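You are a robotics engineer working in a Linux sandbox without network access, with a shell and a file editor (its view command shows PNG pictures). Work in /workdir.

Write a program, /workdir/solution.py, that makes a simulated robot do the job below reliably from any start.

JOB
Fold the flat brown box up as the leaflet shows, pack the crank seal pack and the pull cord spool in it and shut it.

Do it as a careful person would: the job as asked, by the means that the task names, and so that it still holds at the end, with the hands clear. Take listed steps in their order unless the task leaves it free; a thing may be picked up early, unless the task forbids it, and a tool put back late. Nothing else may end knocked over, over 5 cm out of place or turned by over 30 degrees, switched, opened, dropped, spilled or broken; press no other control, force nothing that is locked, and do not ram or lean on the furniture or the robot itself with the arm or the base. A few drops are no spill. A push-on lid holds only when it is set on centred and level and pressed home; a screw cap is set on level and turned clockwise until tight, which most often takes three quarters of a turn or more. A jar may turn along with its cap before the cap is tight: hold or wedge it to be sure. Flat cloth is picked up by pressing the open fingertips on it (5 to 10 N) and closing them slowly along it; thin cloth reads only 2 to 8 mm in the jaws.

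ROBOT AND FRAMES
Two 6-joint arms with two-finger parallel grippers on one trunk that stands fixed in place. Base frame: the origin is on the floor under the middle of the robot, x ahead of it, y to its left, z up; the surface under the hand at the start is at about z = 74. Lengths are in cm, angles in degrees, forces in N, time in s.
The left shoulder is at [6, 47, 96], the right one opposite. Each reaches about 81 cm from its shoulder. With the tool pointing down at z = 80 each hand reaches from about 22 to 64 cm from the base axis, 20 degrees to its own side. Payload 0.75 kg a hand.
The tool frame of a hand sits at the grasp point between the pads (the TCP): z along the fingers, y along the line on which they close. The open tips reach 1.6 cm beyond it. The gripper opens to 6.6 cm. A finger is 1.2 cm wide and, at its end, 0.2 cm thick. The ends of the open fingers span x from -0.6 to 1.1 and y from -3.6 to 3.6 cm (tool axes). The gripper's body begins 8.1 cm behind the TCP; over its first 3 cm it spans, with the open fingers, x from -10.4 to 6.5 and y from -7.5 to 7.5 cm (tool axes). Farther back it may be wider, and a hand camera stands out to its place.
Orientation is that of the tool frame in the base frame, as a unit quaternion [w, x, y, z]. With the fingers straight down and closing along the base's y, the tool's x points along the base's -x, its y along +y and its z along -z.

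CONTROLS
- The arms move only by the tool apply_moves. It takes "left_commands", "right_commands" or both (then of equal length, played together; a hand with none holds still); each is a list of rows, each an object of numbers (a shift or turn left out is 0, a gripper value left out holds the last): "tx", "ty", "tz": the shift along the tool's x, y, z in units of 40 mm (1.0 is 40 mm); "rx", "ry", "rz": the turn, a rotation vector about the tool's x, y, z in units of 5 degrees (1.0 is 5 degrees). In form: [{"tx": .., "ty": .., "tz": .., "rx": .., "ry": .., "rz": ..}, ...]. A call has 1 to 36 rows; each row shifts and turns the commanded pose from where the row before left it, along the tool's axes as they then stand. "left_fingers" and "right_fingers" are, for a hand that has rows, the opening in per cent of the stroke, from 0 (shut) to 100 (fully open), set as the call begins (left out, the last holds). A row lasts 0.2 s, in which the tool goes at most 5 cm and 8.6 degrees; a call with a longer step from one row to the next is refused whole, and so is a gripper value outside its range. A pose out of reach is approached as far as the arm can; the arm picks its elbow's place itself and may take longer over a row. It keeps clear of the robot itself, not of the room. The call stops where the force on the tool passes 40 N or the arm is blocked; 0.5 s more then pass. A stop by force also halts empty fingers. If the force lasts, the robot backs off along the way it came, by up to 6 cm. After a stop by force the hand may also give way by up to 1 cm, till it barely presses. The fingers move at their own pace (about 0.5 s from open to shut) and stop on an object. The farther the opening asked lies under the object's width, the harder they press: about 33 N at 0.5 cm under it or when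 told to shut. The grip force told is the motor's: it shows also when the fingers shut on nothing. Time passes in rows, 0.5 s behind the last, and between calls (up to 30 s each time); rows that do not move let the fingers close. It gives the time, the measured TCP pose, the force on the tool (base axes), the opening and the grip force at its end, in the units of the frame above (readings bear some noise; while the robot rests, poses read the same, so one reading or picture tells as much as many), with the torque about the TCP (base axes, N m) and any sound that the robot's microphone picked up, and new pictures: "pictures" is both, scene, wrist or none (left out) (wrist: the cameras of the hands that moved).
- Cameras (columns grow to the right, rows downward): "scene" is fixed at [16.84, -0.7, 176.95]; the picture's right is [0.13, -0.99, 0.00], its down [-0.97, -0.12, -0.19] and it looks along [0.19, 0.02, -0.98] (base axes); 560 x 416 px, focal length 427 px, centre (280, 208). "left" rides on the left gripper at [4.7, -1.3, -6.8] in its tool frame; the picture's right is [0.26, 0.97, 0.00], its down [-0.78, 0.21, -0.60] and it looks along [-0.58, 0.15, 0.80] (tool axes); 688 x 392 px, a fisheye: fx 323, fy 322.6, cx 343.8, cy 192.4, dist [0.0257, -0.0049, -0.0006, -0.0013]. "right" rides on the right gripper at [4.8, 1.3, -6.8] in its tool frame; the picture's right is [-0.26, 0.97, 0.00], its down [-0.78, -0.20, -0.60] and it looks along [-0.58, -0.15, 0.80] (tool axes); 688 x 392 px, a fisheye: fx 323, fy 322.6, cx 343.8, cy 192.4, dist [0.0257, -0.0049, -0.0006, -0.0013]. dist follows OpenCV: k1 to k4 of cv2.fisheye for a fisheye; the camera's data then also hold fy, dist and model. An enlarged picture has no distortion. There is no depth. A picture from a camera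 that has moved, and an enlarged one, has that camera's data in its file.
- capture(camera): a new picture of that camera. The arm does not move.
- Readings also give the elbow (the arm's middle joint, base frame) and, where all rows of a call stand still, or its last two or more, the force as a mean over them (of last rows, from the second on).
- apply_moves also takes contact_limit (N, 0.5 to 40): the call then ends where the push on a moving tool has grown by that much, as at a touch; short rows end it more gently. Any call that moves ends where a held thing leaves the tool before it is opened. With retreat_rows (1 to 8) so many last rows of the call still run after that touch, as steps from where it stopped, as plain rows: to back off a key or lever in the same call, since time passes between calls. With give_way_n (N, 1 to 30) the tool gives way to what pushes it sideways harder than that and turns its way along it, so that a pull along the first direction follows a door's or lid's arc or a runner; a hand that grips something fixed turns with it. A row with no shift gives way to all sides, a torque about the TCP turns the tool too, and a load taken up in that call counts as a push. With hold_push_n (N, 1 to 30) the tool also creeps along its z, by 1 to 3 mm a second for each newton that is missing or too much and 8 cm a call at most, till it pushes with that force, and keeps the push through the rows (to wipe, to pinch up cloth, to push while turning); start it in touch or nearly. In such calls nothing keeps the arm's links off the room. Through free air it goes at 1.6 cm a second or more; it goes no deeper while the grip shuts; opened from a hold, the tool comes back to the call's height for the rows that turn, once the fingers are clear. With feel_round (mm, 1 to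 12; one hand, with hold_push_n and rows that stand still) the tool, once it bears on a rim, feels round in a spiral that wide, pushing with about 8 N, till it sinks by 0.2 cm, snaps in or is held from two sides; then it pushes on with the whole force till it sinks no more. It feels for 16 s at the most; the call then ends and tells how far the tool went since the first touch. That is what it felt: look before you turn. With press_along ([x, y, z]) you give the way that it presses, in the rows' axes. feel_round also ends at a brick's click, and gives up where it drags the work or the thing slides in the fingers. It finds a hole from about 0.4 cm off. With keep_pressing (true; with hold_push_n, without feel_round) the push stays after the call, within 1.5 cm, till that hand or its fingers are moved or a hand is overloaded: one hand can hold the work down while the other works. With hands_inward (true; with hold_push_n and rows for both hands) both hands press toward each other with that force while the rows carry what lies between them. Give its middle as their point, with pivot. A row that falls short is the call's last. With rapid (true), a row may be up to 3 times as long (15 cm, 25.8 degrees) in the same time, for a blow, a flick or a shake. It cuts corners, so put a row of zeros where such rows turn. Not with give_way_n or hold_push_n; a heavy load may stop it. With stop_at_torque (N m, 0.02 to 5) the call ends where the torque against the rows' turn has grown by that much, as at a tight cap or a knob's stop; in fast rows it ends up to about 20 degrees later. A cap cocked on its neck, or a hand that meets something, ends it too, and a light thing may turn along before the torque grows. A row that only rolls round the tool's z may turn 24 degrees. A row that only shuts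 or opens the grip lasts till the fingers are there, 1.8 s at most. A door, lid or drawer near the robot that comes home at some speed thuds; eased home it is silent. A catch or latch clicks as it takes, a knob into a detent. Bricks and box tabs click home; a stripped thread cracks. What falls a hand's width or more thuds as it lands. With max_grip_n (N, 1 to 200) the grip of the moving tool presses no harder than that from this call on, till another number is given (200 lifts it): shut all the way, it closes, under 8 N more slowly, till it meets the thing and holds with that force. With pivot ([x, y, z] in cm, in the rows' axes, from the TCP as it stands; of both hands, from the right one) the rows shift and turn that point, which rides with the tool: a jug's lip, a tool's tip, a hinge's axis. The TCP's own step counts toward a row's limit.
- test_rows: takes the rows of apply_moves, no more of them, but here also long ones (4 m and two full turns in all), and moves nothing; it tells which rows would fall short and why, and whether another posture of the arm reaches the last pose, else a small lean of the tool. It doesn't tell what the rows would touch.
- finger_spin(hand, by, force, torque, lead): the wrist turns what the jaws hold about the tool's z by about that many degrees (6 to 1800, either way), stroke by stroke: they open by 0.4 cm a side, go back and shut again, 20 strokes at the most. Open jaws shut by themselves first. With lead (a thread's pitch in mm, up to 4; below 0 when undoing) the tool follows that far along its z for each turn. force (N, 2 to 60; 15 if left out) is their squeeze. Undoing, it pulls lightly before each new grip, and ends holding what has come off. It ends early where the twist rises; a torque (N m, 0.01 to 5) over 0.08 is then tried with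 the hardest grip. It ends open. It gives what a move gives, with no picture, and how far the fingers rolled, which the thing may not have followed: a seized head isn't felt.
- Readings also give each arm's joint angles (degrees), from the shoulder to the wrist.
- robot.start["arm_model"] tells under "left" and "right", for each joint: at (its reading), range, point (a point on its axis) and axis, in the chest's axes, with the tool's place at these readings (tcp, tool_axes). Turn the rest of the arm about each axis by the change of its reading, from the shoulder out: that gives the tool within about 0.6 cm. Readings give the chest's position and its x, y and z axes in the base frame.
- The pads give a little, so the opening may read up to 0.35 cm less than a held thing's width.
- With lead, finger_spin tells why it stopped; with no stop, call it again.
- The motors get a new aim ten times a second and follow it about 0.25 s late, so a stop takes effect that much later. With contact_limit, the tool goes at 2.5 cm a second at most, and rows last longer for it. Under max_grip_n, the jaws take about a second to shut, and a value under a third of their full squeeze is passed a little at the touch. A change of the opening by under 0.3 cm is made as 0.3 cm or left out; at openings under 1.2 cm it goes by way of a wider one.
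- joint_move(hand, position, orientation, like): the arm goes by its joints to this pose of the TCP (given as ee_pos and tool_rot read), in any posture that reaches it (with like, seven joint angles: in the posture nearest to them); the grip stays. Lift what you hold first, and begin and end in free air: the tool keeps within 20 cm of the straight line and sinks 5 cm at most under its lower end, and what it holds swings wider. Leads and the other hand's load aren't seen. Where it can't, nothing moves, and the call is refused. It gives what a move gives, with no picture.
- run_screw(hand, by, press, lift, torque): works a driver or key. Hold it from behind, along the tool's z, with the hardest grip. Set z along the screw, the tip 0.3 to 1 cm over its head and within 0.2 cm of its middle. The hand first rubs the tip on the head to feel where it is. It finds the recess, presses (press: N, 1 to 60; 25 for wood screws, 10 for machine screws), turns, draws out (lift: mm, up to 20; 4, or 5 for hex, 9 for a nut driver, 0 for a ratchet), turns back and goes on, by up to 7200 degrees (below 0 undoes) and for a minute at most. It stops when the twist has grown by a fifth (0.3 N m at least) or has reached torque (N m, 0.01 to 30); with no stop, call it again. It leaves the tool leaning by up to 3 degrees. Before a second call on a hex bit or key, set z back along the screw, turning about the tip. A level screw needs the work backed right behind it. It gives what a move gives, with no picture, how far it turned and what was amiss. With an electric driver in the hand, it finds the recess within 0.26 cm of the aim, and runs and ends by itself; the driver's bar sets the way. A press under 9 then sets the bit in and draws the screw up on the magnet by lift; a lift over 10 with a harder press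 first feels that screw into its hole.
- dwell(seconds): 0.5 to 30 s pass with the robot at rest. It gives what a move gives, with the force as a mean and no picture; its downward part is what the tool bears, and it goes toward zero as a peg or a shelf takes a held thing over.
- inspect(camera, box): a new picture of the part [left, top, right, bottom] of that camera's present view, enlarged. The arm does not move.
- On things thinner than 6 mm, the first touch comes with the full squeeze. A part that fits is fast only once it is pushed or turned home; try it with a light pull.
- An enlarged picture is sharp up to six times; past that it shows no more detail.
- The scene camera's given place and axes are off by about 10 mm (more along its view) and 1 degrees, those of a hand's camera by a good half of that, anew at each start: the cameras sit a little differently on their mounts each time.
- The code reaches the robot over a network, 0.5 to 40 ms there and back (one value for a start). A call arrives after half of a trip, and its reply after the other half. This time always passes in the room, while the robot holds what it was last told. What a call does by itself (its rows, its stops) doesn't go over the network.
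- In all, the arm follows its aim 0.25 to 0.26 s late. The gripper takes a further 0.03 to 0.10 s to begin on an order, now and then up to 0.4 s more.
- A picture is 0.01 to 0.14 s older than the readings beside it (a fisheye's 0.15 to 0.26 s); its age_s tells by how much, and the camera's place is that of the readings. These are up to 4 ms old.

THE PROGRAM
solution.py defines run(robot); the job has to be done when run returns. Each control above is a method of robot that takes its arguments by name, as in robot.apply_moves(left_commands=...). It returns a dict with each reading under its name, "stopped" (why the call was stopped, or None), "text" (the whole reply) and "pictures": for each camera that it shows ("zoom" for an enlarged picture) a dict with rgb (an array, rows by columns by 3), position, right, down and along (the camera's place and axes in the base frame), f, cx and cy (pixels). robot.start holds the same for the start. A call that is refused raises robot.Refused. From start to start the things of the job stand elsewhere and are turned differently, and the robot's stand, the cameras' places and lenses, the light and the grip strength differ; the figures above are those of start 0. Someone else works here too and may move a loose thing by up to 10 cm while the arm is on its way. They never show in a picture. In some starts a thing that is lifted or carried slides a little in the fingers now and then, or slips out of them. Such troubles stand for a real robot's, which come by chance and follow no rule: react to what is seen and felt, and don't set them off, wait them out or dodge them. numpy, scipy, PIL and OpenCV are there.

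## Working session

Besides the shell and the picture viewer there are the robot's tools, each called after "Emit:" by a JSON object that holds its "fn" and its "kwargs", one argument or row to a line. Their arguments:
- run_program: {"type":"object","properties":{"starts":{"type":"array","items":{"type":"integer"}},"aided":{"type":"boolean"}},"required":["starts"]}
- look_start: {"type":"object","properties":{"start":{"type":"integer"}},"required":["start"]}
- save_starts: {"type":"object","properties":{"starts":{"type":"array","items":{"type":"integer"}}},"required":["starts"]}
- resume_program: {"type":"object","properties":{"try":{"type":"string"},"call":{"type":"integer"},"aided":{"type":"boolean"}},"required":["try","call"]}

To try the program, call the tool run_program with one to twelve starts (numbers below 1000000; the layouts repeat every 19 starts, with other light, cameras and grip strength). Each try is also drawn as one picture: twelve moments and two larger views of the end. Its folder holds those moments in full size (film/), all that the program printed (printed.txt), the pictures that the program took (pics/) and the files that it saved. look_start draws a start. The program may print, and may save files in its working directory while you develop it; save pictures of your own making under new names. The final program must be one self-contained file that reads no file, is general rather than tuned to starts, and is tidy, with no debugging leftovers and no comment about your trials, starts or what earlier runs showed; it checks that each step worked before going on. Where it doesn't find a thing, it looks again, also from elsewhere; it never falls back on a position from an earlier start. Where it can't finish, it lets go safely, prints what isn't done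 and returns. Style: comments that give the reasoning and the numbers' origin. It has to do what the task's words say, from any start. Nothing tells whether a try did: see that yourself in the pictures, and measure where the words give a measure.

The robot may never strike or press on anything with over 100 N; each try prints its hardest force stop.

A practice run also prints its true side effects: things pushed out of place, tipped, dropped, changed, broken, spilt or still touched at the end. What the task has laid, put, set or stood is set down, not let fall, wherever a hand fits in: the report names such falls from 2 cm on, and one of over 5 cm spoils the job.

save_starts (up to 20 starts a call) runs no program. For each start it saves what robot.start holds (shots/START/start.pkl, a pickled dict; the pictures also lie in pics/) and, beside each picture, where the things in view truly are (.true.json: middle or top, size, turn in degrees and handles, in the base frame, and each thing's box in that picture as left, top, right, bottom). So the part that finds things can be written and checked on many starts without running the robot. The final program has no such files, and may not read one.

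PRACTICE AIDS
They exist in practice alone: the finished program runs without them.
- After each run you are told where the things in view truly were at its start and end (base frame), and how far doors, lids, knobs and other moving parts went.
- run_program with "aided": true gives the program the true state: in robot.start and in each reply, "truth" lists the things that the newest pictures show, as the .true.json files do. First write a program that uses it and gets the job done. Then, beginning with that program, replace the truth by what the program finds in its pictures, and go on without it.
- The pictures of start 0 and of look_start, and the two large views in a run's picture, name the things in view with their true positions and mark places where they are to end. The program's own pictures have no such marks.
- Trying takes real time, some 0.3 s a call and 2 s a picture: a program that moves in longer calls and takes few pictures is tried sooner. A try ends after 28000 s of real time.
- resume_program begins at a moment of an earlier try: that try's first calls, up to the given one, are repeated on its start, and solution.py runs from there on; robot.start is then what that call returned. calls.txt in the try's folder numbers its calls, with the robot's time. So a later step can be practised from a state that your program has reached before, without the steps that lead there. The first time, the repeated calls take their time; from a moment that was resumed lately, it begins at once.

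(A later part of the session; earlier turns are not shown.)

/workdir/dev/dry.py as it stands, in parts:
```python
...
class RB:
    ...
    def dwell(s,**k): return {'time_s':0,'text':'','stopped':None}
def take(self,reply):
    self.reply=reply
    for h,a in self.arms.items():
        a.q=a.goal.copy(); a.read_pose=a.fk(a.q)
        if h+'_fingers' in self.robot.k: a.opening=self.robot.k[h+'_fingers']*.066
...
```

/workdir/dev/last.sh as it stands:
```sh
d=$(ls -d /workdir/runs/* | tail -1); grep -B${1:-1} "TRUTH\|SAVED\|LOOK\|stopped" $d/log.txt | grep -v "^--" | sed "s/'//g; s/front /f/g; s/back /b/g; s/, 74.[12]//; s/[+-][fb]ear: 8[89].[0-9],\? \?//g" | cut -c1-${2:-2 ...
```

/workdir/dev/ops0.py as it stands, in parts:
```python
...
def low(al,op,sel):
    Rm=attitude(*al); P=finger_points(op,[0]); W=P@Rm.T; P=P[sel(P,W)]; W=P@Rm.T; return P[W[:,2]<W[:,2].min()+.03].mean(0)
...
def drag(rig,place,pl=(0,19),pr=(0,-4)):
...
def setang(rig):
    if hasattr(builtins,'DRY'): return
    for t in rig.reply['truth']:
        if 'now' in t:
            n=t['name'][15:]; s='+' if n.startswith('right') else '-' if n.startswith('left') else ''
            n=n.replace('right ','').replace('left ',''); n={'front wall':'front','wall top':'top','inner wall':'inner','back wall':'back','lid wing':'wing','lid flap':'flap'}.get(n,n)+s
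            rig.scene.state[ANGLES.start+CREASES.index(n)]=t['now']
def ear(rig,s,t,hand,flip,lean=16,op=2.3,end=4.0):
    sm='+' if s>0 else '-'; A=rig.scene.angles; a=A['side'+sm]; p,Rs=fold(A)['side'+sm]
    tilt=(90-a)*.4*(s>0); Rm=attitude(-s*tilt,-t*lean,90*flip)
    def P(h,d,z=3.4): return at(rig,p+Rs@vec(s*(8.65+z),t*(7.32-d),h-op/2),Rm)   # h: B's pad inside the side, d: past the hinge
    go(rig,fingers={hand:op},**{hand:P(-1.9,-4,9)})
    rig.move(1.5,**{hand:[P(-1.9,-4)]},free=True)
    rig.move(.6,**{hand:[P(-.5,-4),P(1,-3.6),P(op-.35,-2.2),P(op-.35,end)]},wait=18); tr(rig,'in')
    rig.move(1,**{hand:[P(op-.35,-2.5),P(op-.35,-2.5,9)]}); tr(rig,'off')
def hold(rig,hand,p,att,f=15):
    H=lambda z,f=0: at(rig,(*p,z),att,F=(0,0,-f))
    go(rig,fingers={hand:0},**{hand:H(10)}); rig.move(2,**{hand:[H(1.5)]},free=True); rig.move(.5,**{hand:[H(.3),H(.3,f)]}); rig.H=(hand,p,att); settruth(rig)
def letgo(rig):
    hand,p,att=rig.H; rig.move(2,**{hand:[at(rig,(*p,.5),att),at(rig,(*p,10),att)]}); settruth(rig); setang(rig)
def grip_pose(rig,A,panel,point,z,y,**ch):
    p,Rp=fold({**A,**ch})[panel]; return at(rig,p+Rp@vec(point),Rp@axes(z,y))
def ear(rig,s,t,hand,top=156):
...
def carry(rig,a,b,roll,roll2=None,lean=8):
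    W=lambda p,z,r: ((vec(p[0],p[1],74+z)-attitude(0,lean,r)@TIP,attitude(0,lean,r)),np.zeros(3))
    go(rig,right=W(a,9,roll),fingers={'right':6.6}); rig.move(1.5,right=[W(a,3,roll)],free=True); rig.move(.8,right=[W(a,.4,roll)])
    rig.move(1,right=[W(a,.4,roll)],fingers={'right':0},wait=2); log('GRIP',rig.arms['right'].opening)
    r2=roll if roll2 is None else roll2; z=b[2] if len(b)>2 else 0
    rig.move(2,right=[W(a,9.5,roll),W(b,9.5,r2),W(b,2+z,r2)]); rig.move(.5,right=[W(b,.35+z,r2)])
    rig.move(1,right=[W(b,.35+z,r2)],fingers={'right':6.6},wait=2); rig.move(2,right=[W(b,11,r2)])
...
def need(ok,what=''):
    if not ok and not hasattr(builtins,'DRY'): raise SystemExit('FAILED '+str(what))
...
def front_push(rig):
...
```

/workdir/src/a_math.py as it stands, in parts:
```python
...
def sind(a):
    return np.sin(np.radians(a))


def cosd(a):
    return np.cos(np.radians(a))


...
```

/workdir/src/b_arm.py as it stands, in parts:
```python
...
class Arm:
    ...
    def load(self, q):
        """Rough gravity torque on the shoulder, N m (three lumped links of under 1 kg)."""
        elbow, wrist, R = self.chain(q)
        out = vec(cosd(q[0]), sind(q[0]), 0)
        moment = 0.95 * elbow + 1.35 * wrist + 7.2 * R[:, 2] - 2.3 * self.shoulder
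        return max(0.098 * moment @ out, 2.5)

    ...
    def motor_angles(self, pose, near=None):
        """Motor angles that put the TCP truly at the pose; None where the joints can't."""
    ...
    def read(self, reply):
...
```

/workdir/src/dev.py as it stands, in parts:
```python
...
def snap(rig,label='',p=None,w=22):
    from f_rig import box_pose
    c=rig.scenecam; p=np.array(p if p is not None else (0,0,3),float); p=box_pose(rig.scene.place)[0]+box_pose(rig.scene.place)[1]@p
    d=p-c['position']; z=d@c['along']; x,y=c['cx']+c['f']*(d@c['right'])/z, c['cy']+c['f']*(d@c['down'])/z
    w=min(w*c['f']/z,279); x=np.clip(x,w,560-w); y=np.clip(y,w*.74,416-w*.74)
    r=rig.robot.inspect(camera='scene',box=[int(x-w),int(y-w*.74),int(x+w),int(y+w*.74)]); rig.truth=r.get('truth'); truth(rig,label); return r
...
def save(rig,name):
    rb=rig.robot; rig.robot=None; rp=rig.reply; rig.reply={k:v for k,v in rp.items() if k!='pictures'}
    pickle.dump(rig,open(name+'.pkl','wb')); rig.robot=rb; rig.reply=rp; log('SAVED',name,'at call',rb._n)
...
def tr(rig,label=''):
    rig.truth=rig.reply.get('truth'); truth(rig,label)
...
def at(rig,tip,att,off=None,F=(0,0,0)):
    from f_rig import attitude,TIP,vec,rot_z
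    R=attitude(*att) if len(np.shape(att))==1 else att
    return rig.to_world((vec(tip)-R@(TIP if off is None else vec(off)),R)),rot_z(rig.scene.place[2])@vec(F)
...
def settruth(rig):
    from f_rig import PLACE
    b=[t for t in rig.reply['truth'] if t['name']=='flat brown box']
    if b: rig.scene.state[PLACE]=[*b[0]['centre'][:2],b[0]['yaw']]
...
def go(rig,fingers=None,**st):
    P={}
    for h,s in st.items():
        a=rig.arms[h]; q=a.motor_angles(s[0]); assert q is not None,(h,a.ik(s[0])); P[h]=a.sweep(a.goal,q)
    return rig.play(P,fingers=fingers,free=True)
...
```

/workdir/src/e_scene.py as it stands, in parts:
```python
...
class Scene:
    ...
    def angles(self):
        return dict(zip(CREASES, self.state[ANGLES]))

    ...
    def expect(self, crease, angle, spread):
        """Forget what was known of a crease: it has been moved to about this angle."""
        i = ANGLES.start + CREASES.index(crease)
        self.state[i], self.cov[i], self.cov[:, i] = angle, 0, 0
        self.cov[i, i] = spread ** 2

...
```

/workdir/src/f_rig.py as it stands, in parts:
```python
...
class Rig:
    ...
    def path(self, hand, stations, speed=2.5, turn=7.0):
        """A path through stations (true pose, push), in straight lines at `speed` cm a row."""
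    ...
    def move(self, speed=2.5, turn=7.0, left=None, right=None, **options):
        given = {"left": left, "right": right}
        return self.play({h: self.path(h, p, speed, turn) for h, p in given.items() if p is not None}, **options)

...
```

Emit:
{"fn": "resume_program", "kwargs": {
  "try": "033_start1",
  "call": 191,
  "aided": true
}}

```text
start 1: the program ran to its end; ended at 476 s after 18 calls; force stops 0; side effects: none; picture: runs/034_start1/film.png
truly, at the start (base frame, cm): flat brown box middle [32.0, 11.5, 74.1], turned 2.0 degrees; crank seal pack middle [30.2, -30.9, 74.9], turned -1.0 degrees; flat brown box inside top [32.0, 11.6, 74.3], turned 2.0 degrees; pull cord spool middle [34.4, -18.1, 75.0], turned -73.0 degrees; flat brown box front wall middle [32.4, 0.9, 74.1], turned to -0.0 degrees (shut 90.0, open 0.0); flat brown box wall top middle [32.4, -2.3, 74.1], turned to -0.0 degrees (shut 90.0, open 0.0); flat brown box left front ear middle [20.8, 0.9, 74.1], turned to -0.0 degrees (shut 90.0, open 0.0); flat brown box left side middle [20.5, 11.1, 74.1], turned to -0.0 degrees (shut 90.0, open 0.0); flat brown box inner wall middle [32.5, -5.5, 74.1], turned to -0.0 degrees (shut 90.0, open 0.0); flat brown box right front ear middle [43.9, 1.5, 74.1], turned to -0.0 degrees (shut 90.0, open 0.0); flat brown box right side middle [43.6, 11.8, 74.1], turned to -0.0 degrees (shut 90.0, open 0.0); flat brown box back wall middle [31.7, 22.0, 74.1], turned to -0.0 degrees (shut 90.0, open 0.0); flat brown box left back ear middle [20.2, 21.4, 74.1], turned to 0.0 degrees (shut 90.0, open 0.0); flat brown box right back ear middle [43.3, 22.1, 74.1], turned to 0.0 degrees (shut 90.0, open 0.0); flat brown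 box lid middle [31.4, 32.1, 74.1], turned to 0.0 degrees (shut 90.0, open 0.0); flat brown box left lid wing middle [21.0, 32.1, 74.1], turned to 0.0 degrees (shut 90.0, open 0.0)
truly, at the end (base frame, cm): flat brown box middle [33.3, 3.6, 74.1], turned 1.0 degrees; crank seal pack middle [30.2, -30.9, 74.9], turned -1.0 degrees; flat brown box inside top [33.3, 3.7, 74.3], turned 1.0 degrees; pull cord spool middle [45.4, -29.8, 75.0], turned -68.0 degrees; flat brown box inner wall middle [33.5, -5.2, 80.5], turned to 71.3 degrees (shut 90.0, open 0.0); flat brown box wall top middle [33.6, -7.8, 79.0], turned to 33.6 degrees (shut 90.0, open 0.0); flat brown box front wall middle [33.6, -5.9, 76.4], turned to 51.1 degrees (shut 90.0, open 0.0); flat brown box right front ear middle [39.9, -3.8, 77.6], turned to 86.1 degrees (shut 90.0, open 0.0); flat brown box left front ear middle [27.2, -4.1, 77.6], turned to 86.9 degrees (shut 90.0, open 0.0); flat brown box right back ear middle [39.6, 11.1, 77.6], turned to 89.1 degrees (shut 90.0, open 0.0); flat brown box left back ear middle [26.8, 10.8, 77.6], turned to 89.0 degrees (shut 90.0, open 0.0); flat brown box back wall middle [33.1, 14.1, 74.1], turned to 0.0 degrees (shut 90.0, open 0.0); flat brown box right side middle [42.6, 3.8, 77.0], turned to 77.6 degrees (shut 90.0, open 0.0); flat brown box left side middle [24.1, 3.3, 77.0], turned to 78.4 degrees (shut 90.0, open 0.0); flat brown box lid middle [32.9, 24.2, 74.1], turned to -0.0 degrees (shut 90.0, open 0.0); flat brown box right lid wing middle [43.3, 24.8, 74.2], turned to 0.3 degrees (shut 90.0, open 0.0)
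truly, parts that move: flat brown box front wall turns from 90 (shut) to 0 (open) degrees: -0 at the start, -0 to 91.7 on the way, 51.1 at the end; flat brown box wall top turns from 90 (shut) to 0 (open) degrees: -0 at the start, -0 to 59.3 on the way, 33.6 at the end; flat brown box left front ear turns from 90 (shut) to 0 (open) degrees: -0 at the start, -0 to 99 on the way, 86.9 at the end; flat brown box left side turns from 90 (shut) to 0 (open) degrees: -0 at the start, -0 to 87.9 on the way, 78.4 at the end; flat brown box inner wall turns from 90 (shut) to 0 (open) degrees: -0 at the start, -0 to 123 on the way, 71.3 at the end; flat brown box right front ear turns from 90 (shut) to 0 (open) degrees: -0 at the start, -0 to 99.5 on the way, 86.1 at the end; flat brown box right side turns from 90 (shut) to 0 (open) degrees: -0 at the start, -0 to 87.9 on the way, 77.6 at the end; flat brown box back wall turns from 90 (shut) to 0 (open) degrees: -0 at the start, -0 to 0.2 on the way, 0 at the end
```

```bash
cd /workdir && sh dev/last.sh 1 300
```

```text
#3 t440.5 R[-0.   -5.23  5.17] e[-0.22  0.09 -0.21] F[-2 -3  6] o6.6
TRUTH 90 ([33.4, 3.5], 1.0, 0) {wall top: 27.9, inner wall: 59.6, fwall: 91.7, +fear: 99.5, -fear: 99.0, +side: 79.0, -side: 79.1}
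#4 t442.0 R[-0.   -5.35  4.23] e[-0.15  0.25  0.66] F[ -8 -12  15] o5.9
TRUTH 110 ([33.4, 3.5], 1.0, 0) {inner wall: 73.1, wall top: 23.0, fwall: 91.7, +fear: 98.5, -fear: 98.1, +side: 80.0, -side: 79.9}
#5 t443.6 R[-0.   -5.68  3.61] e[-0.12  0.46  1.24] F[ -9 -10  18] o4.9
TRUTH 128 ([33.4, 3.5], 1.0, 0) {inner wall: 90.8, wall top: 15.1, fwall: 91.1, +fear: 94.9, -fear: 94.6, +side: 81.0, -side: 80.8}
#6 t445.1 R[-0.   -6.19  2.94] e[0.03 0.39 0.9 ] F[-4 -5 12] o3.8
TRUTH 146 ([33.4, 3.5], 1.0, 0) {inner wall: 103.2, wall top: 25.6, fwall: 90.6, +fear: 91.7, -fear: 91.8, +side: 83.2, -side: 83.2}
#7 t447.2 R[-0.   -6.78  2.62] e[0.06 0.49 1.05] F[-5 -5 16] o2.9
TRUTH 162 ([33.4, 3.5], 1.0, 0) {inner wall: 111.5, wall top: 30.2, fwall: 89.3, +side: 84.6, -side: 84.6}
#8 t448.7 R[-0.   -7.46  2.49] e[0.06 0.75 1.24] F[1 9 6] o2.0
TRUTH 180 ([33.4, 3.5], 1.0, 0) {wall top: 36.7, inner wall: 115.6, fwall: 89.5, +side: 85.7, -side: 85.7}
TRUTH (held, 0.86, None, []) ([33.4, 3.5], 1.0, 0) {wall top: 54.4, inner wall: 123.0, fwall: 90.5, +fear: 90.0, -fear: 90.0, +side: 87.4, -side: 87.4}
TRUTH (held, 0.8, None, []) ([33.4, 3.5], 1.0, 0) {wall top: 58.4, inner wall: 121.0, fwall: 90.5, +fear: 90.0, -fear: 90.0, +side: 87.7, -side: 87.7}
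TRUTH (held, 0.8, None, []) ([33.4, 3.5], 1.0, 0) {wall top: 58.8, inner wall: 120.7, fwall: 90.5, +fear: 90.0, -fear: 90.0, +side: 87.8, -side: 87.8}
TRUTH (held, 0.8, None, []) ([33.4, 3.5], 1.0, 0) {wall top: 59.0, inner wall: 120.4, fwall: 90.5, +fear: 90.0, -fear: 90.0, +side: 87.8, -side: 87.8}
TRUTH (held, 0.8, None, []) ([33.4, 3.5], 1.0, 0) {wall top: 59.2, inner wall: 120.3, fwall: 90.5, +fear: 90.0, -fear: 90.0, +side: 87.9, -side: 87.9}
TRUTH (held, 0.8, None, []) ([33.4, 3.4], 1.0, 0) {wall top: 59.3, inner wall: 120.2, fwall: 90.4, +fear: 90.0, -fear: 90.0, +side: 87.9, -side: 87.9}
TRUTH  ([33.4, 3.4], 1.0, 0) {wall top: 59.3, inner wall: 120.2, fwall: 90.4, +fear: 90.0, -fear: 90.0, +side: 87.9, -side: 87.9}
#16 t471.3 R[-0.   -7.32  2.47] e[0.21 0.36 0.81] F[-1  0  1] o3.0
TRUTH open ([33.4, 3.4], 1.0, 0) {wall top: 48.0, inner wall: 105.0, fwall: 88.7, +side: 87.2, -side: 87.3}
#17 t472.8 R[-0.   -7.32  9.47] e[-0.14  0.06 -0.35] F[ 0  0 -4] o3.0
TRUTH off ([33.4, 3.4], 1.0, 0) {inner wall: 71.4, wall top: 33.6, fwall: 51.7, +fear: 86.1, -fear: 86.9, +side: 77.6, -side: 78.4}
#18 t475.8 L[-0.   4.5 10. ] e[-0.12  0.02 -0.07] F[-1  0 -4] o0.0
TRUTH  ([33.3, 3.6], 1.0, 0) {inner wall: 71.3, wall top: 33.6, fwall: 51.1, +fear: 86.1, -fear: 86.9, +side: 77.6, -side: 78.4}
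SAVED e at call 19
```

```bash
cd /workdir
cat >> dev/ops0.py <<'EOF'
def overfold(rig,s,ph,al,hh,ah,hp,top=152,v=0):
    o=low(al,6.6,lambda P,W:(s*W[:,0]>s*W[:,0].mean())&(np.abs(P[:,1])<3.4))
    H=lambda z,f=0: at(rig,(*hp,z),ah,F=(0,0,-f)); m=vec(s,1,1)
    P=lambda u,z,F=(0,0,0): at(rig,(s*u,v,z),al,o,F=m*F)
    def arc(a,T=0,r=4.5,h=.15): return P(8.65+r*cosd(a)+h*sind(a),r*sind(a)+h-h*cosd(a),vec(-sind(a),0,cosd(a))*T)
    go(rig,fingers={ph:6.6},**{ph:P(11.5,9)}); go(rig,fingers={hh:0},**{hh:H(9)})
    rig.move(2,**{ph:[P(11.5,4.5)],hh:[H(1.5)]},free=True)
    rig.move(.5,**{hh:[H(.3),H(.3,15)]})
    rig.move(.6,**{ph:[arc(a,T) for a,T in ((80,0),(100,2),(120,4),(135,6),(145,9),(top,10))]},wait=4); tr(rig,'top')
    rig.take(rig.robot.dwell(seconds=3)); tr(rig,'held')
    rig.move(.9,**{ph:[arc(a,2) for a in (135,120,100)]+[P(11.5,4.7),P(11.5,9)]})
    rig.move(2,**{hh:[H(.5),H(9)]}); tr(rig,'off'); settruth(rig); setang(rig)
EOF
sed -n 1,30p runs/026_start1/solution.py; sed -n 1,30p runs/027_start1/solution.py;  sed -n 1,30p runs/028_start1/solution.py; grep -n "SAVED" runs/02[678]*/log.txt; tail -3 runs/026_start1/log.txt | cut -c1-200
```

```text
import sys
sys.path.insert(0,'/workdir/dev')
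from ops0 import *
def run(robot):
    rig=load(robot,'007_start1/cal')
    side(rig,1,'left',(-12,-20,-90),'right',(10,30,0),(-3.5,-2),0,v=1.5)
    drag(rig,(39,6,10))
    side(rig,-1,'right',(10,15,90),'left',(-5,-35,0),(3.5,2),0,v=-1.5)
    snap(rig); save(rig,'e')
import sys
sys.path.insert(0,'/workdir/dev')
from ops0 import *
def run(robot):
    rig=load(robot,'026_start1/e'); rig.scene.expect('side+',76,1); rig.scene.expect('side-',77.6,1)
    go(rig,left=at(rig,(0,19,10),(0,-15,0)))
    go(rig,right=at(rig,(0,-6,10),(0,15,0)),fingers={'right':0})
    drag(rig,(35.3,3.5,2)); setang(rig)
    hold(rig,'left',(0,13),(0,-20,0))
    ear(rig,1,-1,'right',1); ear(rig,-1,-1,'right',1); letgo(rig)
    hold(rig,'right',(0,-13),(0,20,0))
    ear(rig,1,1,'left',-1); ear(rig,-1,1,'left',-1); letgo(rig)
    snap(rig); save(rig,'e')
import sys
sys.path.insert(0,'/workdir/dev')
from ops0 import *
def run(robot):
    rig=load(robot,'027_start1/e'); rig.scene.expect('side+',77,1); rig.scene.expect('side-',77.6,1)
    go(rig,left=at(rig,(0,19,12),(0,-15,0)))
    drag(rig,(33,3.5,0)); setang(rig)
    hold(rig,'left',(0,15),(0,-25,0))
    ear(rig,1,-1,'right'); ear(rig,-1,-1,'right'); letgo(rig)
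    hold(rig,'right',(0,-15),(0,25,0))
    ear(rig,1,1,'left'); ear(rig,-1,1,'left'); letgo(rig)
    snap(rig); save(rig,'e')
runs/026_start1/log.txt:66:SAVED e at call 47
runs/027_start1/log.txt:47:SAVED e at call 38
runs/028_start1/log.txt:58:SAVED e at call 49
TRUTH off ([38.4, 7.8, 74.1], 9.0, 0) {'-side': 77.6, '+side': 76.0, '+back ear': -1.2, '-front ear': -1.0, '-back ear': -1.0, '+front ear': -1.2}
TRUTH  ([38.4, 7.8, 74.1], 9.0, 0) {'-side': 77.6, '+side': 76.0, '+back ear': -1.2, '-front ear': -1.0, '-back ear': -1.0, '+front ear': -1.2}
SAVED e at call 47
```

```bash
cd /workdir && cat >> dev/ops0.py <<'EOF'
def front_pry(rig,N=13,r=6.2,a1=50):
    al=(0,14,0); o=low(al,6.6,lambda P,W:(W[:,1]<W[:,1].mean())&(np.abs(P[:,1])<3.4))
    P=lambda v,z,F=(0,0,0): at(rig,(0,v,z),al,o,F=F)
    arc=lambda a,N,T: P(-19.77+r-r*cosd(a),r*sind(a),vec(0,cosd(a),-sind(a))*N+vec(0,sind(a),cosd(a))*T)
    go(rig,right=P(-20.8,9),fingers={'right':6.6}); rig.move(2,right=[P(-20.8,1.5)],free=True)
    need(rig.move(.4,right=[P(-20.5,0,(0,0,-3)),P(-19.9,0,(0,0,-3))]))
    need(rig.move(.4,right=[arc(0,N,-2)]+[arc(a,N*np.interp(a,(20,70),(1,.5)),min(a*.15,3)) for a in np.linspace(0,a1,6)],wait=8)); tr(rig,'lift')
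    rig.move(.8,right=[P(-21,3)]); tr(rig,'off'); settruth(rig); setang(rig); need(rig.scene.angles['top']>3)
def roll(rig,up=.1):
    def I(psi,r): 
        t=psi/2; return vec(-7.65+.68*sind(t),5.97+.68*cosd(t))+r*vec(sind(psi),cosd(psi))+.15*vec(-cosd(psi),sind(psi))+vec(0,up)
    def P(p,tilt,op,F=(0,0,0)): return at(rig,(0,*p),(0,tilt,0),(.41,op/2,1.6),F=F)
    T=lambda psi,f: f*vec(0,cosd(psi),-sind(psi))
    a0=rig.scene.angles['front']; W=lambda a,r=10.3: vec(-7.65-r*cosd(a)-.5,r*sind(a))
    rig.move(1.5,right=[P(W(a0-8,14)+(-1,0),35,6.6),P(W(a0-8),35,6.6)])
    rig.move(.7,right=[P(W(a),35,6.6) for a in np.linspace(a0,88,5)]+[P(I(p,4.6),35-p/18,6.6,T(p,4)) for p in (15,30,45,60,75,90)],wait=2); tr(rig,90)
    for psi,r,tilt in ((110,4.6,20),(128,4.6,8),(146,4.6,0),(162,4.4,-4),(180,4.2,-2)):
        i=I(psi,r); op=(i[0]+8.1)/cosd(tilt)
        rig.move(.5,right=[P(i,tilt,op,T(psi,3))],fingers={'right':op if psi<180 else 0},wait=1); tr(rig,psi)
    for k in range(2):
        rig.take(rig.robot.dwell(seconds=2)); tr(rig,('held',rig.arms['right'].opening,rig.reply.get('sound')))
    snap(rig,p=(0,-5,4),w=12)
    rig.move(.5,right=[P(i+(1,0),0,3)],fingers={'right':3},wait=2); tr(rig,'open')
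    rig.move(1.5,right=[P(i+(1,7),0,3)]); tr(rig,'off')
EOF
cat > solution.py <<'EOF'
import sys
sys.path.insert(0,'/workdir/dev')
from ops0 import *
def run(robot):
    rig=load(robot,'026_start1/e'); rig.scene.expect('side+',76,1); rig.scene.expect('side-',77.6,1)
    overfold(rig,-1,'right',(10,15,90),'left',(-5,-35,0),(3.5,3),152,v=-2.5)
    go(rig,left=at(rig,(0,19,10),(0,-15,0)))
    carry(rig,(-8.0,-25),(46,-30),-90) if 0 else None
    go(rig,right=at(rig,(0,-6,12),(0,15,0)),fingers={'right':0})
    carry(rig,(34.4,-18.1),(46,-30),-90)
    drag(rig,(32.5,3,0)); setang(rig)
    go(rig,right=at(rig,(0,-12,12),(0,25,0)))
    overfold(rig,1,'left',(-12,-20,-90),'right',(10,30,0),(-3.5,-3),152,v=2.5)
    save(rig,'sides')
    go(rig,left=at(rig,(0,15,12),(0,-25,0)))
    hold(rig,'left',(0,15),(0,-25,0))
    ear(rig,1,-1,'right'); ear(rig,-1,-1,'right'); letgo(rig)
    hold(rig,'right',(0,-15),(0,25,0))
    ear(rig,1,1,'left'); ear(rig,-1,1,'left'); letgo(rig); save(rig,'ears')
    go(rig,right=at(rig,(0,-20,12),(0,25,0)))
    hold(rig,'left',(0,4.5),(0,-40,0),20)
    front_pry(rig); front_push(rig); save(rig,'up')
    if hasattr(builtins,'DRY'): rig.scene.expect('front',52,1)
    roll(rig); letgo(rig)
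    snap(rig); save(rig,'e')
EOF
python3 dev/dry.py
```

```text
GRIP 0.0
dry ok
```

Emit:
{"fn": "resume_program", "kwargs": {
  "try": "026_start1",
  "call": 61,
  "aided": true
}}

```text
start 1: the program crashed; ended at 233 s after 37 calls; force stops 0; side effects: pb lid is still touched; picture: runs/035_start1/film.png
truly, at the start (base frame, cm): flat brown box middle [32.0, 11.5, 74.1], turned 2.0 degrees; crank seal pack middle [30.2, -30.9, 74.9], turned -1.0 degrees; flat brown box inside top [32.0, 11.6, 74.3], turned 2.0 degrees; pull cord spool middle [34.4, -18.1, 75.0], turned -73.0 degrees; flat brown box front wall middle [32.4, 0.9, 74.1], turned to -0.0 degrees (shut 90.0, open 0.0); flat brown box wall top middle [32.4, -2.3, 74.1], turned to -0.0 degrees (shut 90.0, open 0.0); flat brown box left front ear middle [20.8, 0.9, 74.1], turned to -0.0 degrees (shut 90.0, open 0.0); flat brown box left side middle [20.5, 11.1, 74.1], turned to -0.0 degrees (shut 90.0, open 0.0); flat brown box inner wall middle [32.5, -5.5, 74.1], turned to -0.0 degrees (shut 90.0, open 0.0); flat brown box right front ear middle [43.9, 1.5, 74.1], turned to -0.0 degrees (shut 90.0, open 0.0); flat brown box right side middle [43.6, 11.8, 74.1], turned to -0.0 degrees (shut 90.0, open 0.0); flat brown box back wall middle [31.7, 22.0, 74.1], turned to -0.0 degrees (shut 90.0, open 0.0); flat brown box left back ear middle [20.2, 21.4, 74.1], turned to 0.0 degrees (shut 90.0, open 0.0); flat brown box right back ear middle [43.3, 22.1, 74.1], turned to 0.0 degrees (shut 90.0, open 0.0); flat brown box lid middle [31.4, 32.1, 74.1], turned to 0.0 degrees (shut 90.0, open 0.0); flat brown box left lid wing middle [21.0, 32.1, 74.1], turned to 0.0 degrees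 (shut 90.0, open 0.0)
truly, at the end (base frame, cm): flat brown box middle [34.1, 3.5, 74.1], turned 4.0 degrees; crank seal pack middle [30.2, -30.9, 74.9], turned -1.0 degrees; flat brown box inside top [34.1, 3.6, 74.3], turned 4.0 degrees; pull cord spool middle [45.6, -29.6, 75.0], turned -73.0 degrees; flat brown box lid middle [32.6, 24.0, 74.1], turned to 0.1 degrees (shut 90.0, open 0.0); flat brown box back wall middle [33.3, 14.0, 74.1], turned to -0.1 degrees (shut 90.0, open 0.0); flat brown box left side middle [25.3, 2.8, 77.1], turned to 86.3 degrees (shut 90.0, open 0.0); flat brown box right lid wing middle [43.0, 25.1, 74.2], turned to 0.3 degrees (shut 90.0, open 0.0); flat brown box right back ear middle [43.4, 14.1, 77.0], turned to -27.5 degrees (shut 90.0, open 0.0); flat brown box left back ear middle [23.8, 12.9, 77.0], turned to -15.6 degrees (shut 90.0, open 0.0); flat brown box left front ear middle [25.3, -7.4, 77.0], turned to -15.7 degrees (shut 90.0, open 0.0); flat brown box left lid wing middle [22.2, 23.6, 74.2], turned to 0.4 degrees (shut 90.0, open 0.0); flat brown box front wall middle [34.9, -7.1, 74.2], turned to 0.0 degrees (shut 90.0, open 0.0); flat brown box lid flap middle [31.9, 33.6, 74.2], turned to 0.3 degrees (shut 90.0, open 0.0); flat brown box wall top middle [35.1, -10.3, 74.2], turned to 0.0 degrees (shut 90.0, open 0.0); flat brown box right side middle [42.8, 4.1, 77.1], turned to 88.9 degrees (shut 90.0, open 0.0)
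truly, parts that move: flat brown box front wall turns from 90 (shut) to 0 (open) degrees: -0 at the start, -0 to 0.2 on the way, 0 at the end; flat brown box wall top turns from 90 (shut) to 0 (open) degrees: -0 at the start, -0 to -0 on the way, 0 at the end; flat brown box left front ear turns from 90 (shut) to 0 (open) degrees: -0 at the start, -37.1 to -0 on the way, -15.7 at the end; flat brown box left side turns from 90 (shut) to 0 (open) degrees: -0 at the start, -0 to 149.3 on the way, 86.3 at the end; flat brown box inner wall turns from 90 (shut) to 0 (open) degrees: -0 at the start, -0 to -0 on the way, -0 at the end; flat brown box right front ear turns from 90 (shut) to 0 (open) degrees: -0 at the start, -60.5 to -0 on the way, -27.5 at the end; flat brown box right side turns from 90 (shut) to 0 (open) degrees: -0 at the start, -0 to 155.8 on the way, 88.9 at the end; flat brown box back wall turns from 90 (shut) to 0 (open) degrees: -0 at the start, -0.1 to 0.1 on the way, -0.1 at the end
Traceback (most recent call last):
  File "solution.py", line 17, in run
    ear(rig,1,-1,'right'); ear(rig,-1,-1,'right'); letgo(rig)
    ~~~^^^^^^^^^^^^^^^^^^
  File "/workdir/dev/ops0.py", line 85, in ear
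    P=best[1]; a1=a=max(a,84)
      ~~~~^^^
TypeError: 'NoneType' object is not subscriptable
```

```bash
cd /workdir && sh dev/last.sh 0 230
```

```text
TRUTH top ([38.3, 7.8], 9.0, 0) {-side: 147.4, +side: 76.0, +bear: -1.2, -fear: -28.2, -bear: -28.2, +fear: -1.2}
TRUTH held ([38.3, 7.8], 9.0, 0) {-side: 149.3, +side: 76.0, +bear: -1.2, -fear: -37.1, -bear: -37.1, +fear: -1.2}
TRUTH off ([38.2, 7.9], 9.0, 0) {-side: 86.8, +side: 76.0, +bear: -1.2, -fear: -15.7, -bear: -15.7, +fear: -1.2}
TRUTH dragged ([34.2, 3.5], 4.0, 0) {-side: 86.3, -fear: -15.7, +side: 75.8, +fear: -1.2, -bear: -15.7}
TRUTH top ([34.2, 3.5], 4.0, 0) {+side: 147.5, -side: 86.3, -fear: -15.7, +bear: -28.4, +fear: -28.4, -bear: -15.7}
TRUTH held ([34.2, 3.5], 4.0, 0) {+side: 155.8, -side: 86.3, +bear: -60.5, -fear: -15.7, +fear: -60.5, -bear: -15.7}
TRUTH off ([34.1, 3.4], 4.0, 0) {+side: 88.9, -side: 86.3, -fear: -15.7, +bear: -27.5, +fear: -27.5, -bear: -15.7}
SAVED sides at call 34
```

```bash
cd /workdir && cat >> dev/ops0.py <<'EOF'
def slide(rig,hand,s,place,lean,flip=1,v=0):
    nm='side+' if s>0 else 'side-'; A=rig.scene.angles
    P=lambda u: grip_pose(rig,A,nm,(s*u,v,0),(-s*cosd(lean),sind(lean),0),(0,0,flip))
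    go(rig,fingers={hand:3},**{hand:P(19)}); rig.move(1.5,**{hand:[P(13.6)]},free=True); rig.move(1,**{hand:[P(13.6)]},fingers={hand:0},wait=2)
    rig.scene.state[PLACE]=place; rig.move(1,3,**{hand:[P(13.6)]},wait=1); rig.move(1,**{hand:[P(13.6)]},fingers={hand:3},wait=2)
    rig.move(2,**{hand:[P(20)]}); settruth(rig); tr(rig,'slid')
def ear(rig,s,t,hand,top=156):
    sm='+' if s>0 else '-'; A=rig.scene.angles; a=A['side'+sm]; nm=('front ear' if t<0 else 'back ear')+sm; e0=max(A[nm],-8); arm=rig.arms[hand]
    best=None
    for flip in (1,-1):
        P=lambda e,a,u=12.4,flip=flip: grip_pose(rig,A,nm,(s*u,t*11.2,0),(-s,0,0),(0,0,flip),**{nm:e,'side'+sm:a})
        q=[arm.motor_angles(P(e,87)[0]) for e in np.linspace(e0,top,8)]
        if any(x is None for x in q) or np.abs(np.diff(q,axis=0)).max()>60: continue
        c=np.abs(np.array(q)[:,5]).max()
        if best is None or c<best[0]: best=(c,P)
    P=best[1]
    go(rig,fingers={hand:4.2},**{hand:P(e0,a,17.5)})
    rig.move(1.5,**{hand:[P(e0,a)]},free=True)
    rig.move(1,**{hand:[P(e0,a)]},fingers={hand:0},wait=2)
    rig.move(.6,**{hand:[P(e,87) for e in np.linspace(e0,top,12)[1:]]},wait=18); tr(rig,'in')
    rig.move(.6,**{hand:[P(e,87) for e in np.linspace(top,88,6)[1:]]})
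    rig.move(1,**{hand:[P(88,87)]},fingers={hand:2.4},wait=1)
    rig.move(1.5,**{hand:[P(88,87,17.5)]}); tr(rig,'off')
EOF
cat > solution.py <<'EOF'
import sys
sys.path.insert(0,'/workdir/dev')
from ops0 import *
def run(robot):
    rig=load(robot,'035_start1/sides')
    go(rig,left=at(rig,(0,18,14),(0,-25,0)))
    slide(rig,'right',-1,(32.5,2,0),20,v=-2)
    go(rig,right=at(rig,(0,-12,14),(0,25,0)))
    hold(rig,'left',(0,15),(0,-25,0))
    ear(rig,1,-1,'right'); ear(rig,-1,-1,'right'); letgo(rig)
    hold(rig,'right',(0,-15),(0,25,0))
    ear(rig,1,1,'left'); ear(rig,-1,1,'left'); letgo(rig); save(rig,'ears')
    go(rig,right=at(rig,(0,-20,12),(0,25,0)))
    hold(rig,'left',(0,4.5),(0,-40,0),20)
    front_pry(rig); front_push(rig); save(rig,'up')
    if hasattr(builtins,'DRY'): rig.scene.expect('front',52,1)
    roll(rig); letgo(rig)
    snap(rig); save(rig,'e')
EOF
python3 dev/dry.py
```

```text
Traceback (most recent call last):
  File "/workdir/dev/dry.py", line 28, in <module>
    runpy.run_path('/workdir/solution.py')['run'](RB())
    ~~~~~~~~~~~~~~~~~~~~~~~~~~~~~~~~~~~~~~~~~~~~~^^^^^^
  File "/workdir/solution.py", line 10, in run
    ear(rig,1,-1,'right'); ear(rig,-1,-1,'right'); letgo(rig)
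                           ~~~^^^^^^^^^^^^^^^^^^^
  File "/workdir/dev/ops0.py", line 223, in ear
    rig.move(1.5,**{hand:[P(e0,a)]},free=True)
    ~~~~~~~~^^^^^^^^^^^^^^^^^^^^^^^^^^^^^^^^^^
  File "/workdir/src/f_rig.py", line 57, in move
    return self.play({h: self.path(h, p, speed, turn) for h, p in given.items() if p is not None}, **options)
                         ~~~~~~~~~^^^^^^^^^^^^^^^^^^^
  File "/workdir/src/f_rig.py", line 50, in path
    leg = arm.straight(q, pose, speed, turn)
  File "/workdir/src/b_arm.py", line 167, in straight
    raise Trouble(f"the {self.name} hand cannot reach {np.round(pose[0], 1)} {self.ik(pose)}")
a_math.Trouble: the right hand cannot reach [22.9 -9.6 79.5] [ 67.34  26.82 106.85  -4.83  45.   168.72]
```

```bash
cd /workdir && python3 - <<'EOF'
s=open('dev/ops0.py').read()
s=s.replace("e0=max(A[nm],-8); arm","e0=max(A[nm],2); arm").replace("go(rig,fingers={hand:4.2},**{hand:P(e0,a,17.5)})","go(rig,fingers={hand:5.4},**{hand:P(e0,a,17.5)})")
open('dev/ops0.py','w').write(s)
EOF
python3 dev/dry.py
```

```text
# 21 4 hands 18.9 plate 0.1 {'right': ([-8.8, -11.2, 3.9], [65, 26, 107, -2, 46, 161])}
# 41 4 hands 18.9 plate 0.1 {'left': ([-8.8, 11.2, 3.9], [-63, 22, 116, 2, 41, -156])}
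dry ok
```

Emit:
{"fn": "resume_program", "kwargs": {
  "try": "035_start1",
  "call": 94,
  "aided": true
}}

```text
start 1: the program crashed; ended at 358 s after 57 calls; force stops 0; side effects: pb is still touched; picture: runs/036_start1/film.png
truly, at the start (base frame, cm): flat brown box middle [32.0, 11.5, 74.1], turned 2.0 degrees; crank seal pack middle [30.2, -30.9, 74.9], turned -1.0 degrees; flat brown box inside top [32.0, 11.6, 74.3], turned 2.0 degrees; pull cord spool middle [34.4, -18.1, 75.0], turned -73.0 degrees; flat brown box front wall middle [32.4, 0.9, 74.1], turned to -0.0 degrees (shut 90.0, open 0.0); flat brown box wall top middle [32.4, -2.3, 74.1], turned to -0.0 degrees (shut 90.0, open 0.0); flat brown box left front ear middle [20.8, 0.9, 74.1], turned to -0.0 degrees (shut 90.0, open 0.0); flat brown box left side middle [20.5, 11.1, 74.1], turned to -0.0 degrees (shut 90.0, open 0.0); flat brown box inner wall middle [32.5, -5.5, 74.1], turned to -0.0 degrees (shut 90.0, open 0.0); flat brown box right front ear middle [43.9, 1.5, 74.1], turned to -0.0 degrees (shut 90.0, open 0.0); flat brown box right side middle [43.6, 11.8, 74.1], turned to -0.0 degrees (shut 90.0, open 0.0); flat brown box back wall middle [31.7, 22.0, 74.1], turned to -0.0 degrees (shut 90.0, open 0.0); flat brown box left back ear middle [20.2, 21.4, 74.1], turned to 0.0 degrees (shut 90.0, open 0.0); flat brown box right back ear middle [43.3, 22.1, 74.1], turned to 0.0 degrees (shut 90.0, open 0.0); flat brown box lid middle [31.4, 32.1, 74.1], turned to 0.0 degrees (shut 90.0, open 0.0); flat brown box left lid wing middle [21.0, 32.1, 74.1], turned to 0.0 degrees (shut 90.0, open 0.0)
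truly, at the end (base frame, cm): flat brown box middle [32.0, 2.0, 74.1], turned -1.0 degrees; crank seal pack middle [30.2, -30.9, 74.9], turned -1.0 degrees; flat brown box inside top [32.0, 2.2, 74.3], turned -1.0 degrees; pull cord spool middle [45.6, -29.6, 75.0], turned -73.0 degrees; flat brown box back wall middle [32.1, 12.6, 74.1], turned to 0.1 degrees (shut 90.0, open 0.0); flat brown box inner wall middle [31.9, -15.0, 74.2], turned to 0.2 degrees (shut 90.0, open 0.0); flat brown box right back ear middle [37.9, 9.4, 77.2], turned to 88.3 degrees (shut 90.0, open 0.0); flat brown box left back ear middle [26.2, 9.5, 77.2], turned to 87.3 degrees (shut 90.0, open 0.0); flat brown box wall top middle [31.9, -11.8, 74.2], turned to -0.2 degrees (shut 90.0, open 0.0); flat brown box front wall middle [31.9, -8.6, 74.2], turned to -0.0 degrees (shut 90.0, open 0.0); flat brown box right side middle [40.8, 1.9, 77.1], turned to 87.6 degrees (shut 90.0, open 0.0); flat brown box left side middle [23.2, 2.1, 77.1], turned to 85.9 degrees (shut 90.0, open 0.0); flat brown box left front ear middle [26.0, -5.4, 77.3], turned to 86.7 degrees (shut 90.0, open 0.0); flat brown box right front ear middle [37.8, -5.5, 77.2], turned to 87.5 degrees (shut 90.0, open 0.0); flat brown box lid middle [32.2, 22.6, 74.2], turned to -0.1 degrees (shut 90.0, open 0.0); flat brown box right lid wing middle [42.6, 22.9, 74.2], turned to 0.3 degrees (shut 90.0, open 0.0)
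truly, parts that move: flat brown box front wall turns from 90 (shut) to 0 (open) degrees: -0 at the start, -1.2 to 0.4 on the way, -0 at the end; flat brown box wall top turns from 90 (shut) to 0 (open) degrees: -0 at the start, -0.5 to 0.4 on the way, -0.2 at the end; flat brown box left front ear turns from 90 (shut) to 0 (open) degrees: -0 at the start, -37.1 to 155.5 on the way, 86.7 at the end; flat brown box left side turns from 90 (shut) to 0 (open) degrees: -0 at the start, -0 to 149.3 on the way, 85.9 at the end; flat brown box inner wall turns from 90 (shut) to 0 (open) degrees: -0 at the start, -0 to 0.9 on the way, 0.2 at the end; flat brown box right front ear turns from 90 (shut) to 0 (open) degrees: -0 at the start, -60.5 to 154.9 on the way, 87.5 at the end; flat brown box right side turns from 90 (shut) to 0 (open) degrees: -0 at the start, -0 to 155.8 on the way, 87.6 at the end; flat brown box back wall turns from 90 (shut) to 0 (open) degrees: -0 at the start, -4.5 to 0.1 on the way, 0.1 at the end
FAILED
```

```bash
cd /workdir && sh dev/last.sh 0 230
```

```text
TRUTH slid ([32.4, 2.0], 0.0, 0) {-side: 85.6, -fear: -15.7, -bear: -15.6, +bear: -27.5}
TRUTH in ([32.3, 2.0, 74.3], 0.0, 0) {+fear: 154.9, +side: 87.1, lid: 1.6, bwall: -1.9, -bear: -15.6, +bear: -27.5}
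TRUTH off ([32.3, 2.0], 0.0, 0) {+fear: 87.5, -bear: -15.6, +side: 86.7, +bear: -27.5}
TRUTH in ([32.2, 1.9, 74.5], 0.0, 1) {-fear: 155.5, -side: 85.7, lid: 3.9, bwall: -4.5, -bear: -15.6, +bear: -27.5, +fear: 87.5}
TRUTH off ([32.2, 1.9], 0.0, 0) {lid: 0.9, bwall: -1.1, -fear: 86.7, -bear: -15.6, -side: 86.3, +bear: -27.4, +fear: 87.5}
TRUTH in ([32.1, 2.0, 74.3], 0.0, 0) {inner wall: 0.9, +bear: 155.7, +side: 88.1, fwall: -1.2, +fear: 87.5, -fear: 86.7, -side: 86.3, -bear: -15.6}
TRUTH off ([32.2, 2.0], 0.0, 0) {inner wall: 0.6, +fear: 87.5, -fear: 86.7, +side: 87.6, -bear: -15.6, -side: 86.3}
TRUTH in ([32.2, 2.0], 0.0, 0) {inner wall: 0.7, -bear: 154.5, -side: 86.1, fwall: -1.1, +fear: 87.5, -fear: 86.7, +side: 87.6}
TRUTH off ([32.2, 2.0], 0.0, 0) {inner wall: 0.6, -bear: 87.3, +fear: 87.5, -fear: 86.7, -side: 85.9, +side: 87.6}
SAVED ears at call 49
TRUTH lift ([32.0, 2.0], -1.0, 0) {-bear: 87.3, -fear: 86.7, +fear: 87.5, +side: 87.6, -side: 85.9}
TRUTH off ([32.0, 2.0], -1.0, 0) {-bear: 87.3, +side: 87.6, -side: 85.9, -fear: 86.7, +fear: 87.5}ls: cannot access '/workdir/runs/036_start1/pics': No such file or directory
```

```bash
cd /workdir && tail -12 runs/036_start1/log.txt | cut -c1-150; grep -B1 "TRUTH in" runs/036_start1/log.txt | grep "#" | cut -c1-150
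```

```text
SAVED ears at call 49
#50 t339.6 R[ -0. -20.  12.] e[ 0.14 -0.08 -0.08] F[ 4  4 -3] o0.0
#51 t341.9 L[-0.   4.5 10. ] e[-0.12  0.03  0.08] F[ 5 -5 -2] o0.0
#52 t343.4 L[-0.   4.5  1.5] e[0.06 0.13 0.05] F[-4  5  3] o0.0
#53 t346.0 L[-0.   4.5  0.3] e[0.06 0.13 0.02] F[ 5 -9 20] o0.0
#54 t346.9 R[ -0.  -17.6   9.8] e[ 0.01 -0.29  0.02] F[-4 -4  0] o6.6
#55 t348.3 R[ -0.  -17.6   2.3] e[ 0.02 -0.08  0.14] F[2 0 4] o6.6
#56 t350.1 R[ -0.  -16.7   0.8] e[-0.09 -0.75 -0.1 ] F[ -7 -15  11] o6.6
#57 t356.4 R[ -0.   -14.35   5.55] e[-0.32  0.73  0.08] F[ 0 -1 -3] o6.6
TRUTH lift ([32.0, 2.0, 74.1], -1.0, 0) {'+back ear': 88.3, '-back ear': 87.3, '-front ear': 86.7, '+front ear': 87.5, '+side': 87.6, '-side': 85.9}
#58 t358.0 R[ -0.  -17.8   3.8] e[-0.08  0.11  0.13] F[ 5  4 -3] o6.6
TRUTH off ([32.0, 2.0, 74.1], -1.0, 0) {'+back ear': 88.3, '-back ear': 87.3, '+side': 87.6, '-side': 85.9, '-front ear': 86.7, '+front ear': 87.5}
#17 t261.8 R[ 7.27 -3.78  3.98] e[-0.13  0.32  0.06] F[-5 -6  0] o0.2
#25 t282.3 R[-7.27 -3.78  3.98] e[0.1  0.39 0.18] F[ 0  2 -1] o0.2
#37 t310.6 L[7.27 3.78 3.98] e[-0.22 -0.48  0.2 ] F[-5  2  0] o0.2
#45 t330.9 L[-7.27  3.78  3.98] e[ 0.11 -0.26  0.17] F[-1  2  1] o0.2
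```

```bash
cd /workdir && cat > solution.py <<'EOF'
import sys
sys.path.insert(0,'/workdir/dev')
from ops0 import *
def trial(rig,lean=14,gap=.7,N=13,pause=False,dn=3,op=6.6,z0=0,r=6.2,slide=True):
    al=(0,lean,0); o=low(al,op,lambda P,W:(W[:,1]<W[:,1].mean())&(np.abs(P[:,1])<op/2+.1)) if op else low(al,0,lambda P,W:P[:,1]>.1)
    P=lambda v,z,F=(0,0,0): at(rig,(0,v,z+z0),al,o,F=F)
    arc=lambda a,N,T: P(-19.77+r-r*cosd(a),r*sind(a),vec(0,cosd(a),-sind(a))*N+vec(0,sind(a),cosd(a))*T)
    settruth(rig)
    rig.move(2,right=[P(-20.8,2.5),P(-19.77-gap,1.2)],fingers={'right':op},free=True)
    rig.move(.4,right=[P(-19.77-gap,0,(0,0,-dn))]+[P(-19.9,0,(0,0,-dn))]*slide)
    if pause: rig.move(.4,right=[arc(0,N,-2)])
    rig.move(.4,right=[arc(0,N,-2),arc(0,N,0),arc(10,N,1.5),arc(15,N,2)])
    tr(rig,dict(lean=lean,gap=gap,N=N,pause=pause,dn=dn,op=op,z0=z0,slide=slide))
    rig.move(.8,right=[P(-21,2)])
def run(robot):
    rig=load(robot,'036_start1/ears')
    go(rig,right=at(rig,(0,-20,12),(0,25,0)))
    hold(rig,'left',(0,4.5),(0,-40,0),20); save(rig,'hold')
    go(rig,right=at(rig,(0,-18,9),(0,14,0)),fingers={'right':6.6})
    trial(rig); trial(rig,pause=True); trial(rig,gap=.35,slide=False); trial(rig,gap=.35,slide=False,N=8); trial(rig,gap=.6,slide=False,N=10,pause=True)
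    trial(rig,gap=.4,slide=False,N=10,lean=6); trial(rig,gap=.4,slide=False,N=10,lean=25)
    trial(rig,gap=.4,slide=False,N=10,lean=3,op=0); trial(rig,gap=.4,slide=False,N=10,lean=12,op=0); trial(rig,gap=.4,slide=False,N=6,lean=3,op=0)
    trial(rig,gap=.4,slide=False,N=10,z0=-.2); trial(rig,gap=.4,slide=False,N=10,z0=.2)
EOF
python3 dev/dry.py
```

```text
dry ok
```

Emit:
{"fn": "resume_program", "kwargs": {
  "try": "036_start1",
  "call": 142,
  "aided": true
}}

```text
start 1: the program ran to its end; ended at 424 s after 55 calls; force stops 0; side effects: pb is still touched; picture: runs/037_start1/film.png
truly, at the start (base frame, cm): flat brown box middle [32.0, 11.5, 74.1], turned 2.0 degrees; crank seal pack middle [30.2, -30.9, 74.9], turned -1.0 degrees; flat brown box inside top [32.0, 11.6, 74.3], turned 2.0 degrees; pull cord spool middle [34.4, -18.1, 75.0], turned -73.0 degrees; flat brown box front wall middle [32.4, 0.9, 74.1], turned to -0.0 degrees (shut 90.0, open 0.0); flat brown box wall top middle [32.4, -2.3, 74.1], turned to -0.0 degrees (shut 90.0, open 0.0); flat brown box left front ear middle [20.8, 0.9, 74.1], turned to -0.0 degrees (shut 90.0, open 0.0); flat brown box left side middle [20.5, 11.1, 74.1], turned to -0.0 degrees (shut 90.0, open 0.0); flat brown box inner wall middle [32.5, -5.5, 74.1], turned to -0.0 degrees (shut 90.0, open 0.0); flat brown box right front ear middle [43.9, 1.5, 74.1], turned to -0.0 degrees (shut 90.0, open 0.0); flat brown box right side middle [43.6, 11.8, 74.1], turned to -0.0 degrees (shut 90.0, open 0.0); flat brown box back wall middle [31.7, 22.0, 74.1], turned to -0.0 degrees (shut 90.0, open 0.0); flat brown box left back ear middle [20.2, 21.4, 74.1], turned to 0.0 degrees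 (shut 90.0, open 0.0); flat brown box right back ear middle [43.3, 22.1, 74.1], turned to 0.0 degrees (shut 90.0, open 0.0); flat brown box lid middle [31.4, 32.1, 74.1], turned to 0.0 degrees (shut 90.0, open 0.0); flat brown box left lid wing middle [21.0, 32.1, 74.1], turned to 0.0 degrees (shut 90.0, open 0.0)
truly, at the end (base frame, cm): flat brown box middle [32.2, 2.3, 74.1], turned 1.0 degrees; crank seal pack middle [30.2, -30.9, 74.9], turned -1.0 degrees; flat brown box inside top [32.2, 2.5, 74.3], turned 1.0 degrees; pull cord spool middle [45.6, -29.6, 75.0], turned -73.0 degrees; flat brown box inner wall middle [32.4, -14.7, 74.2], turned to 0.4 degrees (shut 90.0, open 0.0); flat brown box back wall middle [32.1, 12.9, 74.1], turned to 0.2 degrees (shut 90.0, open 0.0); flat brown box right back ear middle [37.9, 9.8, 77.2], turned to 88.2 degrees (shut 90.0, open 0.0); flat brown box wall top middle [32.4, -11.5, 74.2], turned to 0.3 degrees (shut 90.0, open 0.0); flat brown box left back ear middle [26.2, 9.7, 77.2], turned to 87.2 degrees (shut 90.0, open 0.0); flat brown box front wall middle [32.3, -8.3, 74.2], turned to 0.2 degrees (shut 90.0, open 0.0); flat brown box right side middle [41.0, 2.4, 77.1], turned to 87.6 degrees (shut 90.0, open 0.0); flat brown box left side middle [23.3, 2.2, 77.1], turned to 85.9 degrees (shut 90.0, open 0.0); flat brown box right front ear middle [38.1, -5.1, 77.2], turned to 87.4 degrees (shut 90.0, open 0.0); flat brown box left front ear middle [26.4, -5.2, 77.3], turned to 86.6 degrees (shut 90.0, open 0.0); flat brown box lid middle [31.9, 22.9, 74.2], turned to -0.2 degrees (shut 90.0, open 0.0); flat brown box right lid wing middle [42.3, 23.4, 74.2], turned to 0.3 degrees (shut 90.0, open 0.0)
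truly, parts that move: flat brown box front wall turns from 90 (shut) to 0 (open) degrees: -0 at the start, -1.2 to 4.5 on the way, 0.2 at the end; flat brown box wall top turns from 90 (shut) to 0 (open) degrees: -0 at the start, -0.5 to 6.5 on the way, 0.3 at the end; flat brown box left front ear turns from 90 (shut) to 0 (open) degrees: -0 at the start, -15.7 to 155.5 on the way, 86.6 at the end; flat brown box left side turns from 90 (shut) to 0 (open) degrees: -0 at the start, -0 to 86.7 on the way, 85.9 at the end; flat brown box inner wall turns from 90 (shut) to 0 (open) degrees: -0 at the start, -0 to 6.5 on the way, 0.4 at the end; flat brown box right front ear turns from 90 (shut) to 0 (open) degrees: -0 at the start, -27.5 to 154.9 on the way, 87.4 at the end; flat brown box right side turns from 90 (shut) to 0 (open) degrees: -0 at the start, -0 to 89.9 on the way, 87.6 at the end; flat brown box back wall turns from 90 (shut) to 0 (open) degrees: -0 at the start, -4.5 to 0.2 on the way, 0.2 at the end
```

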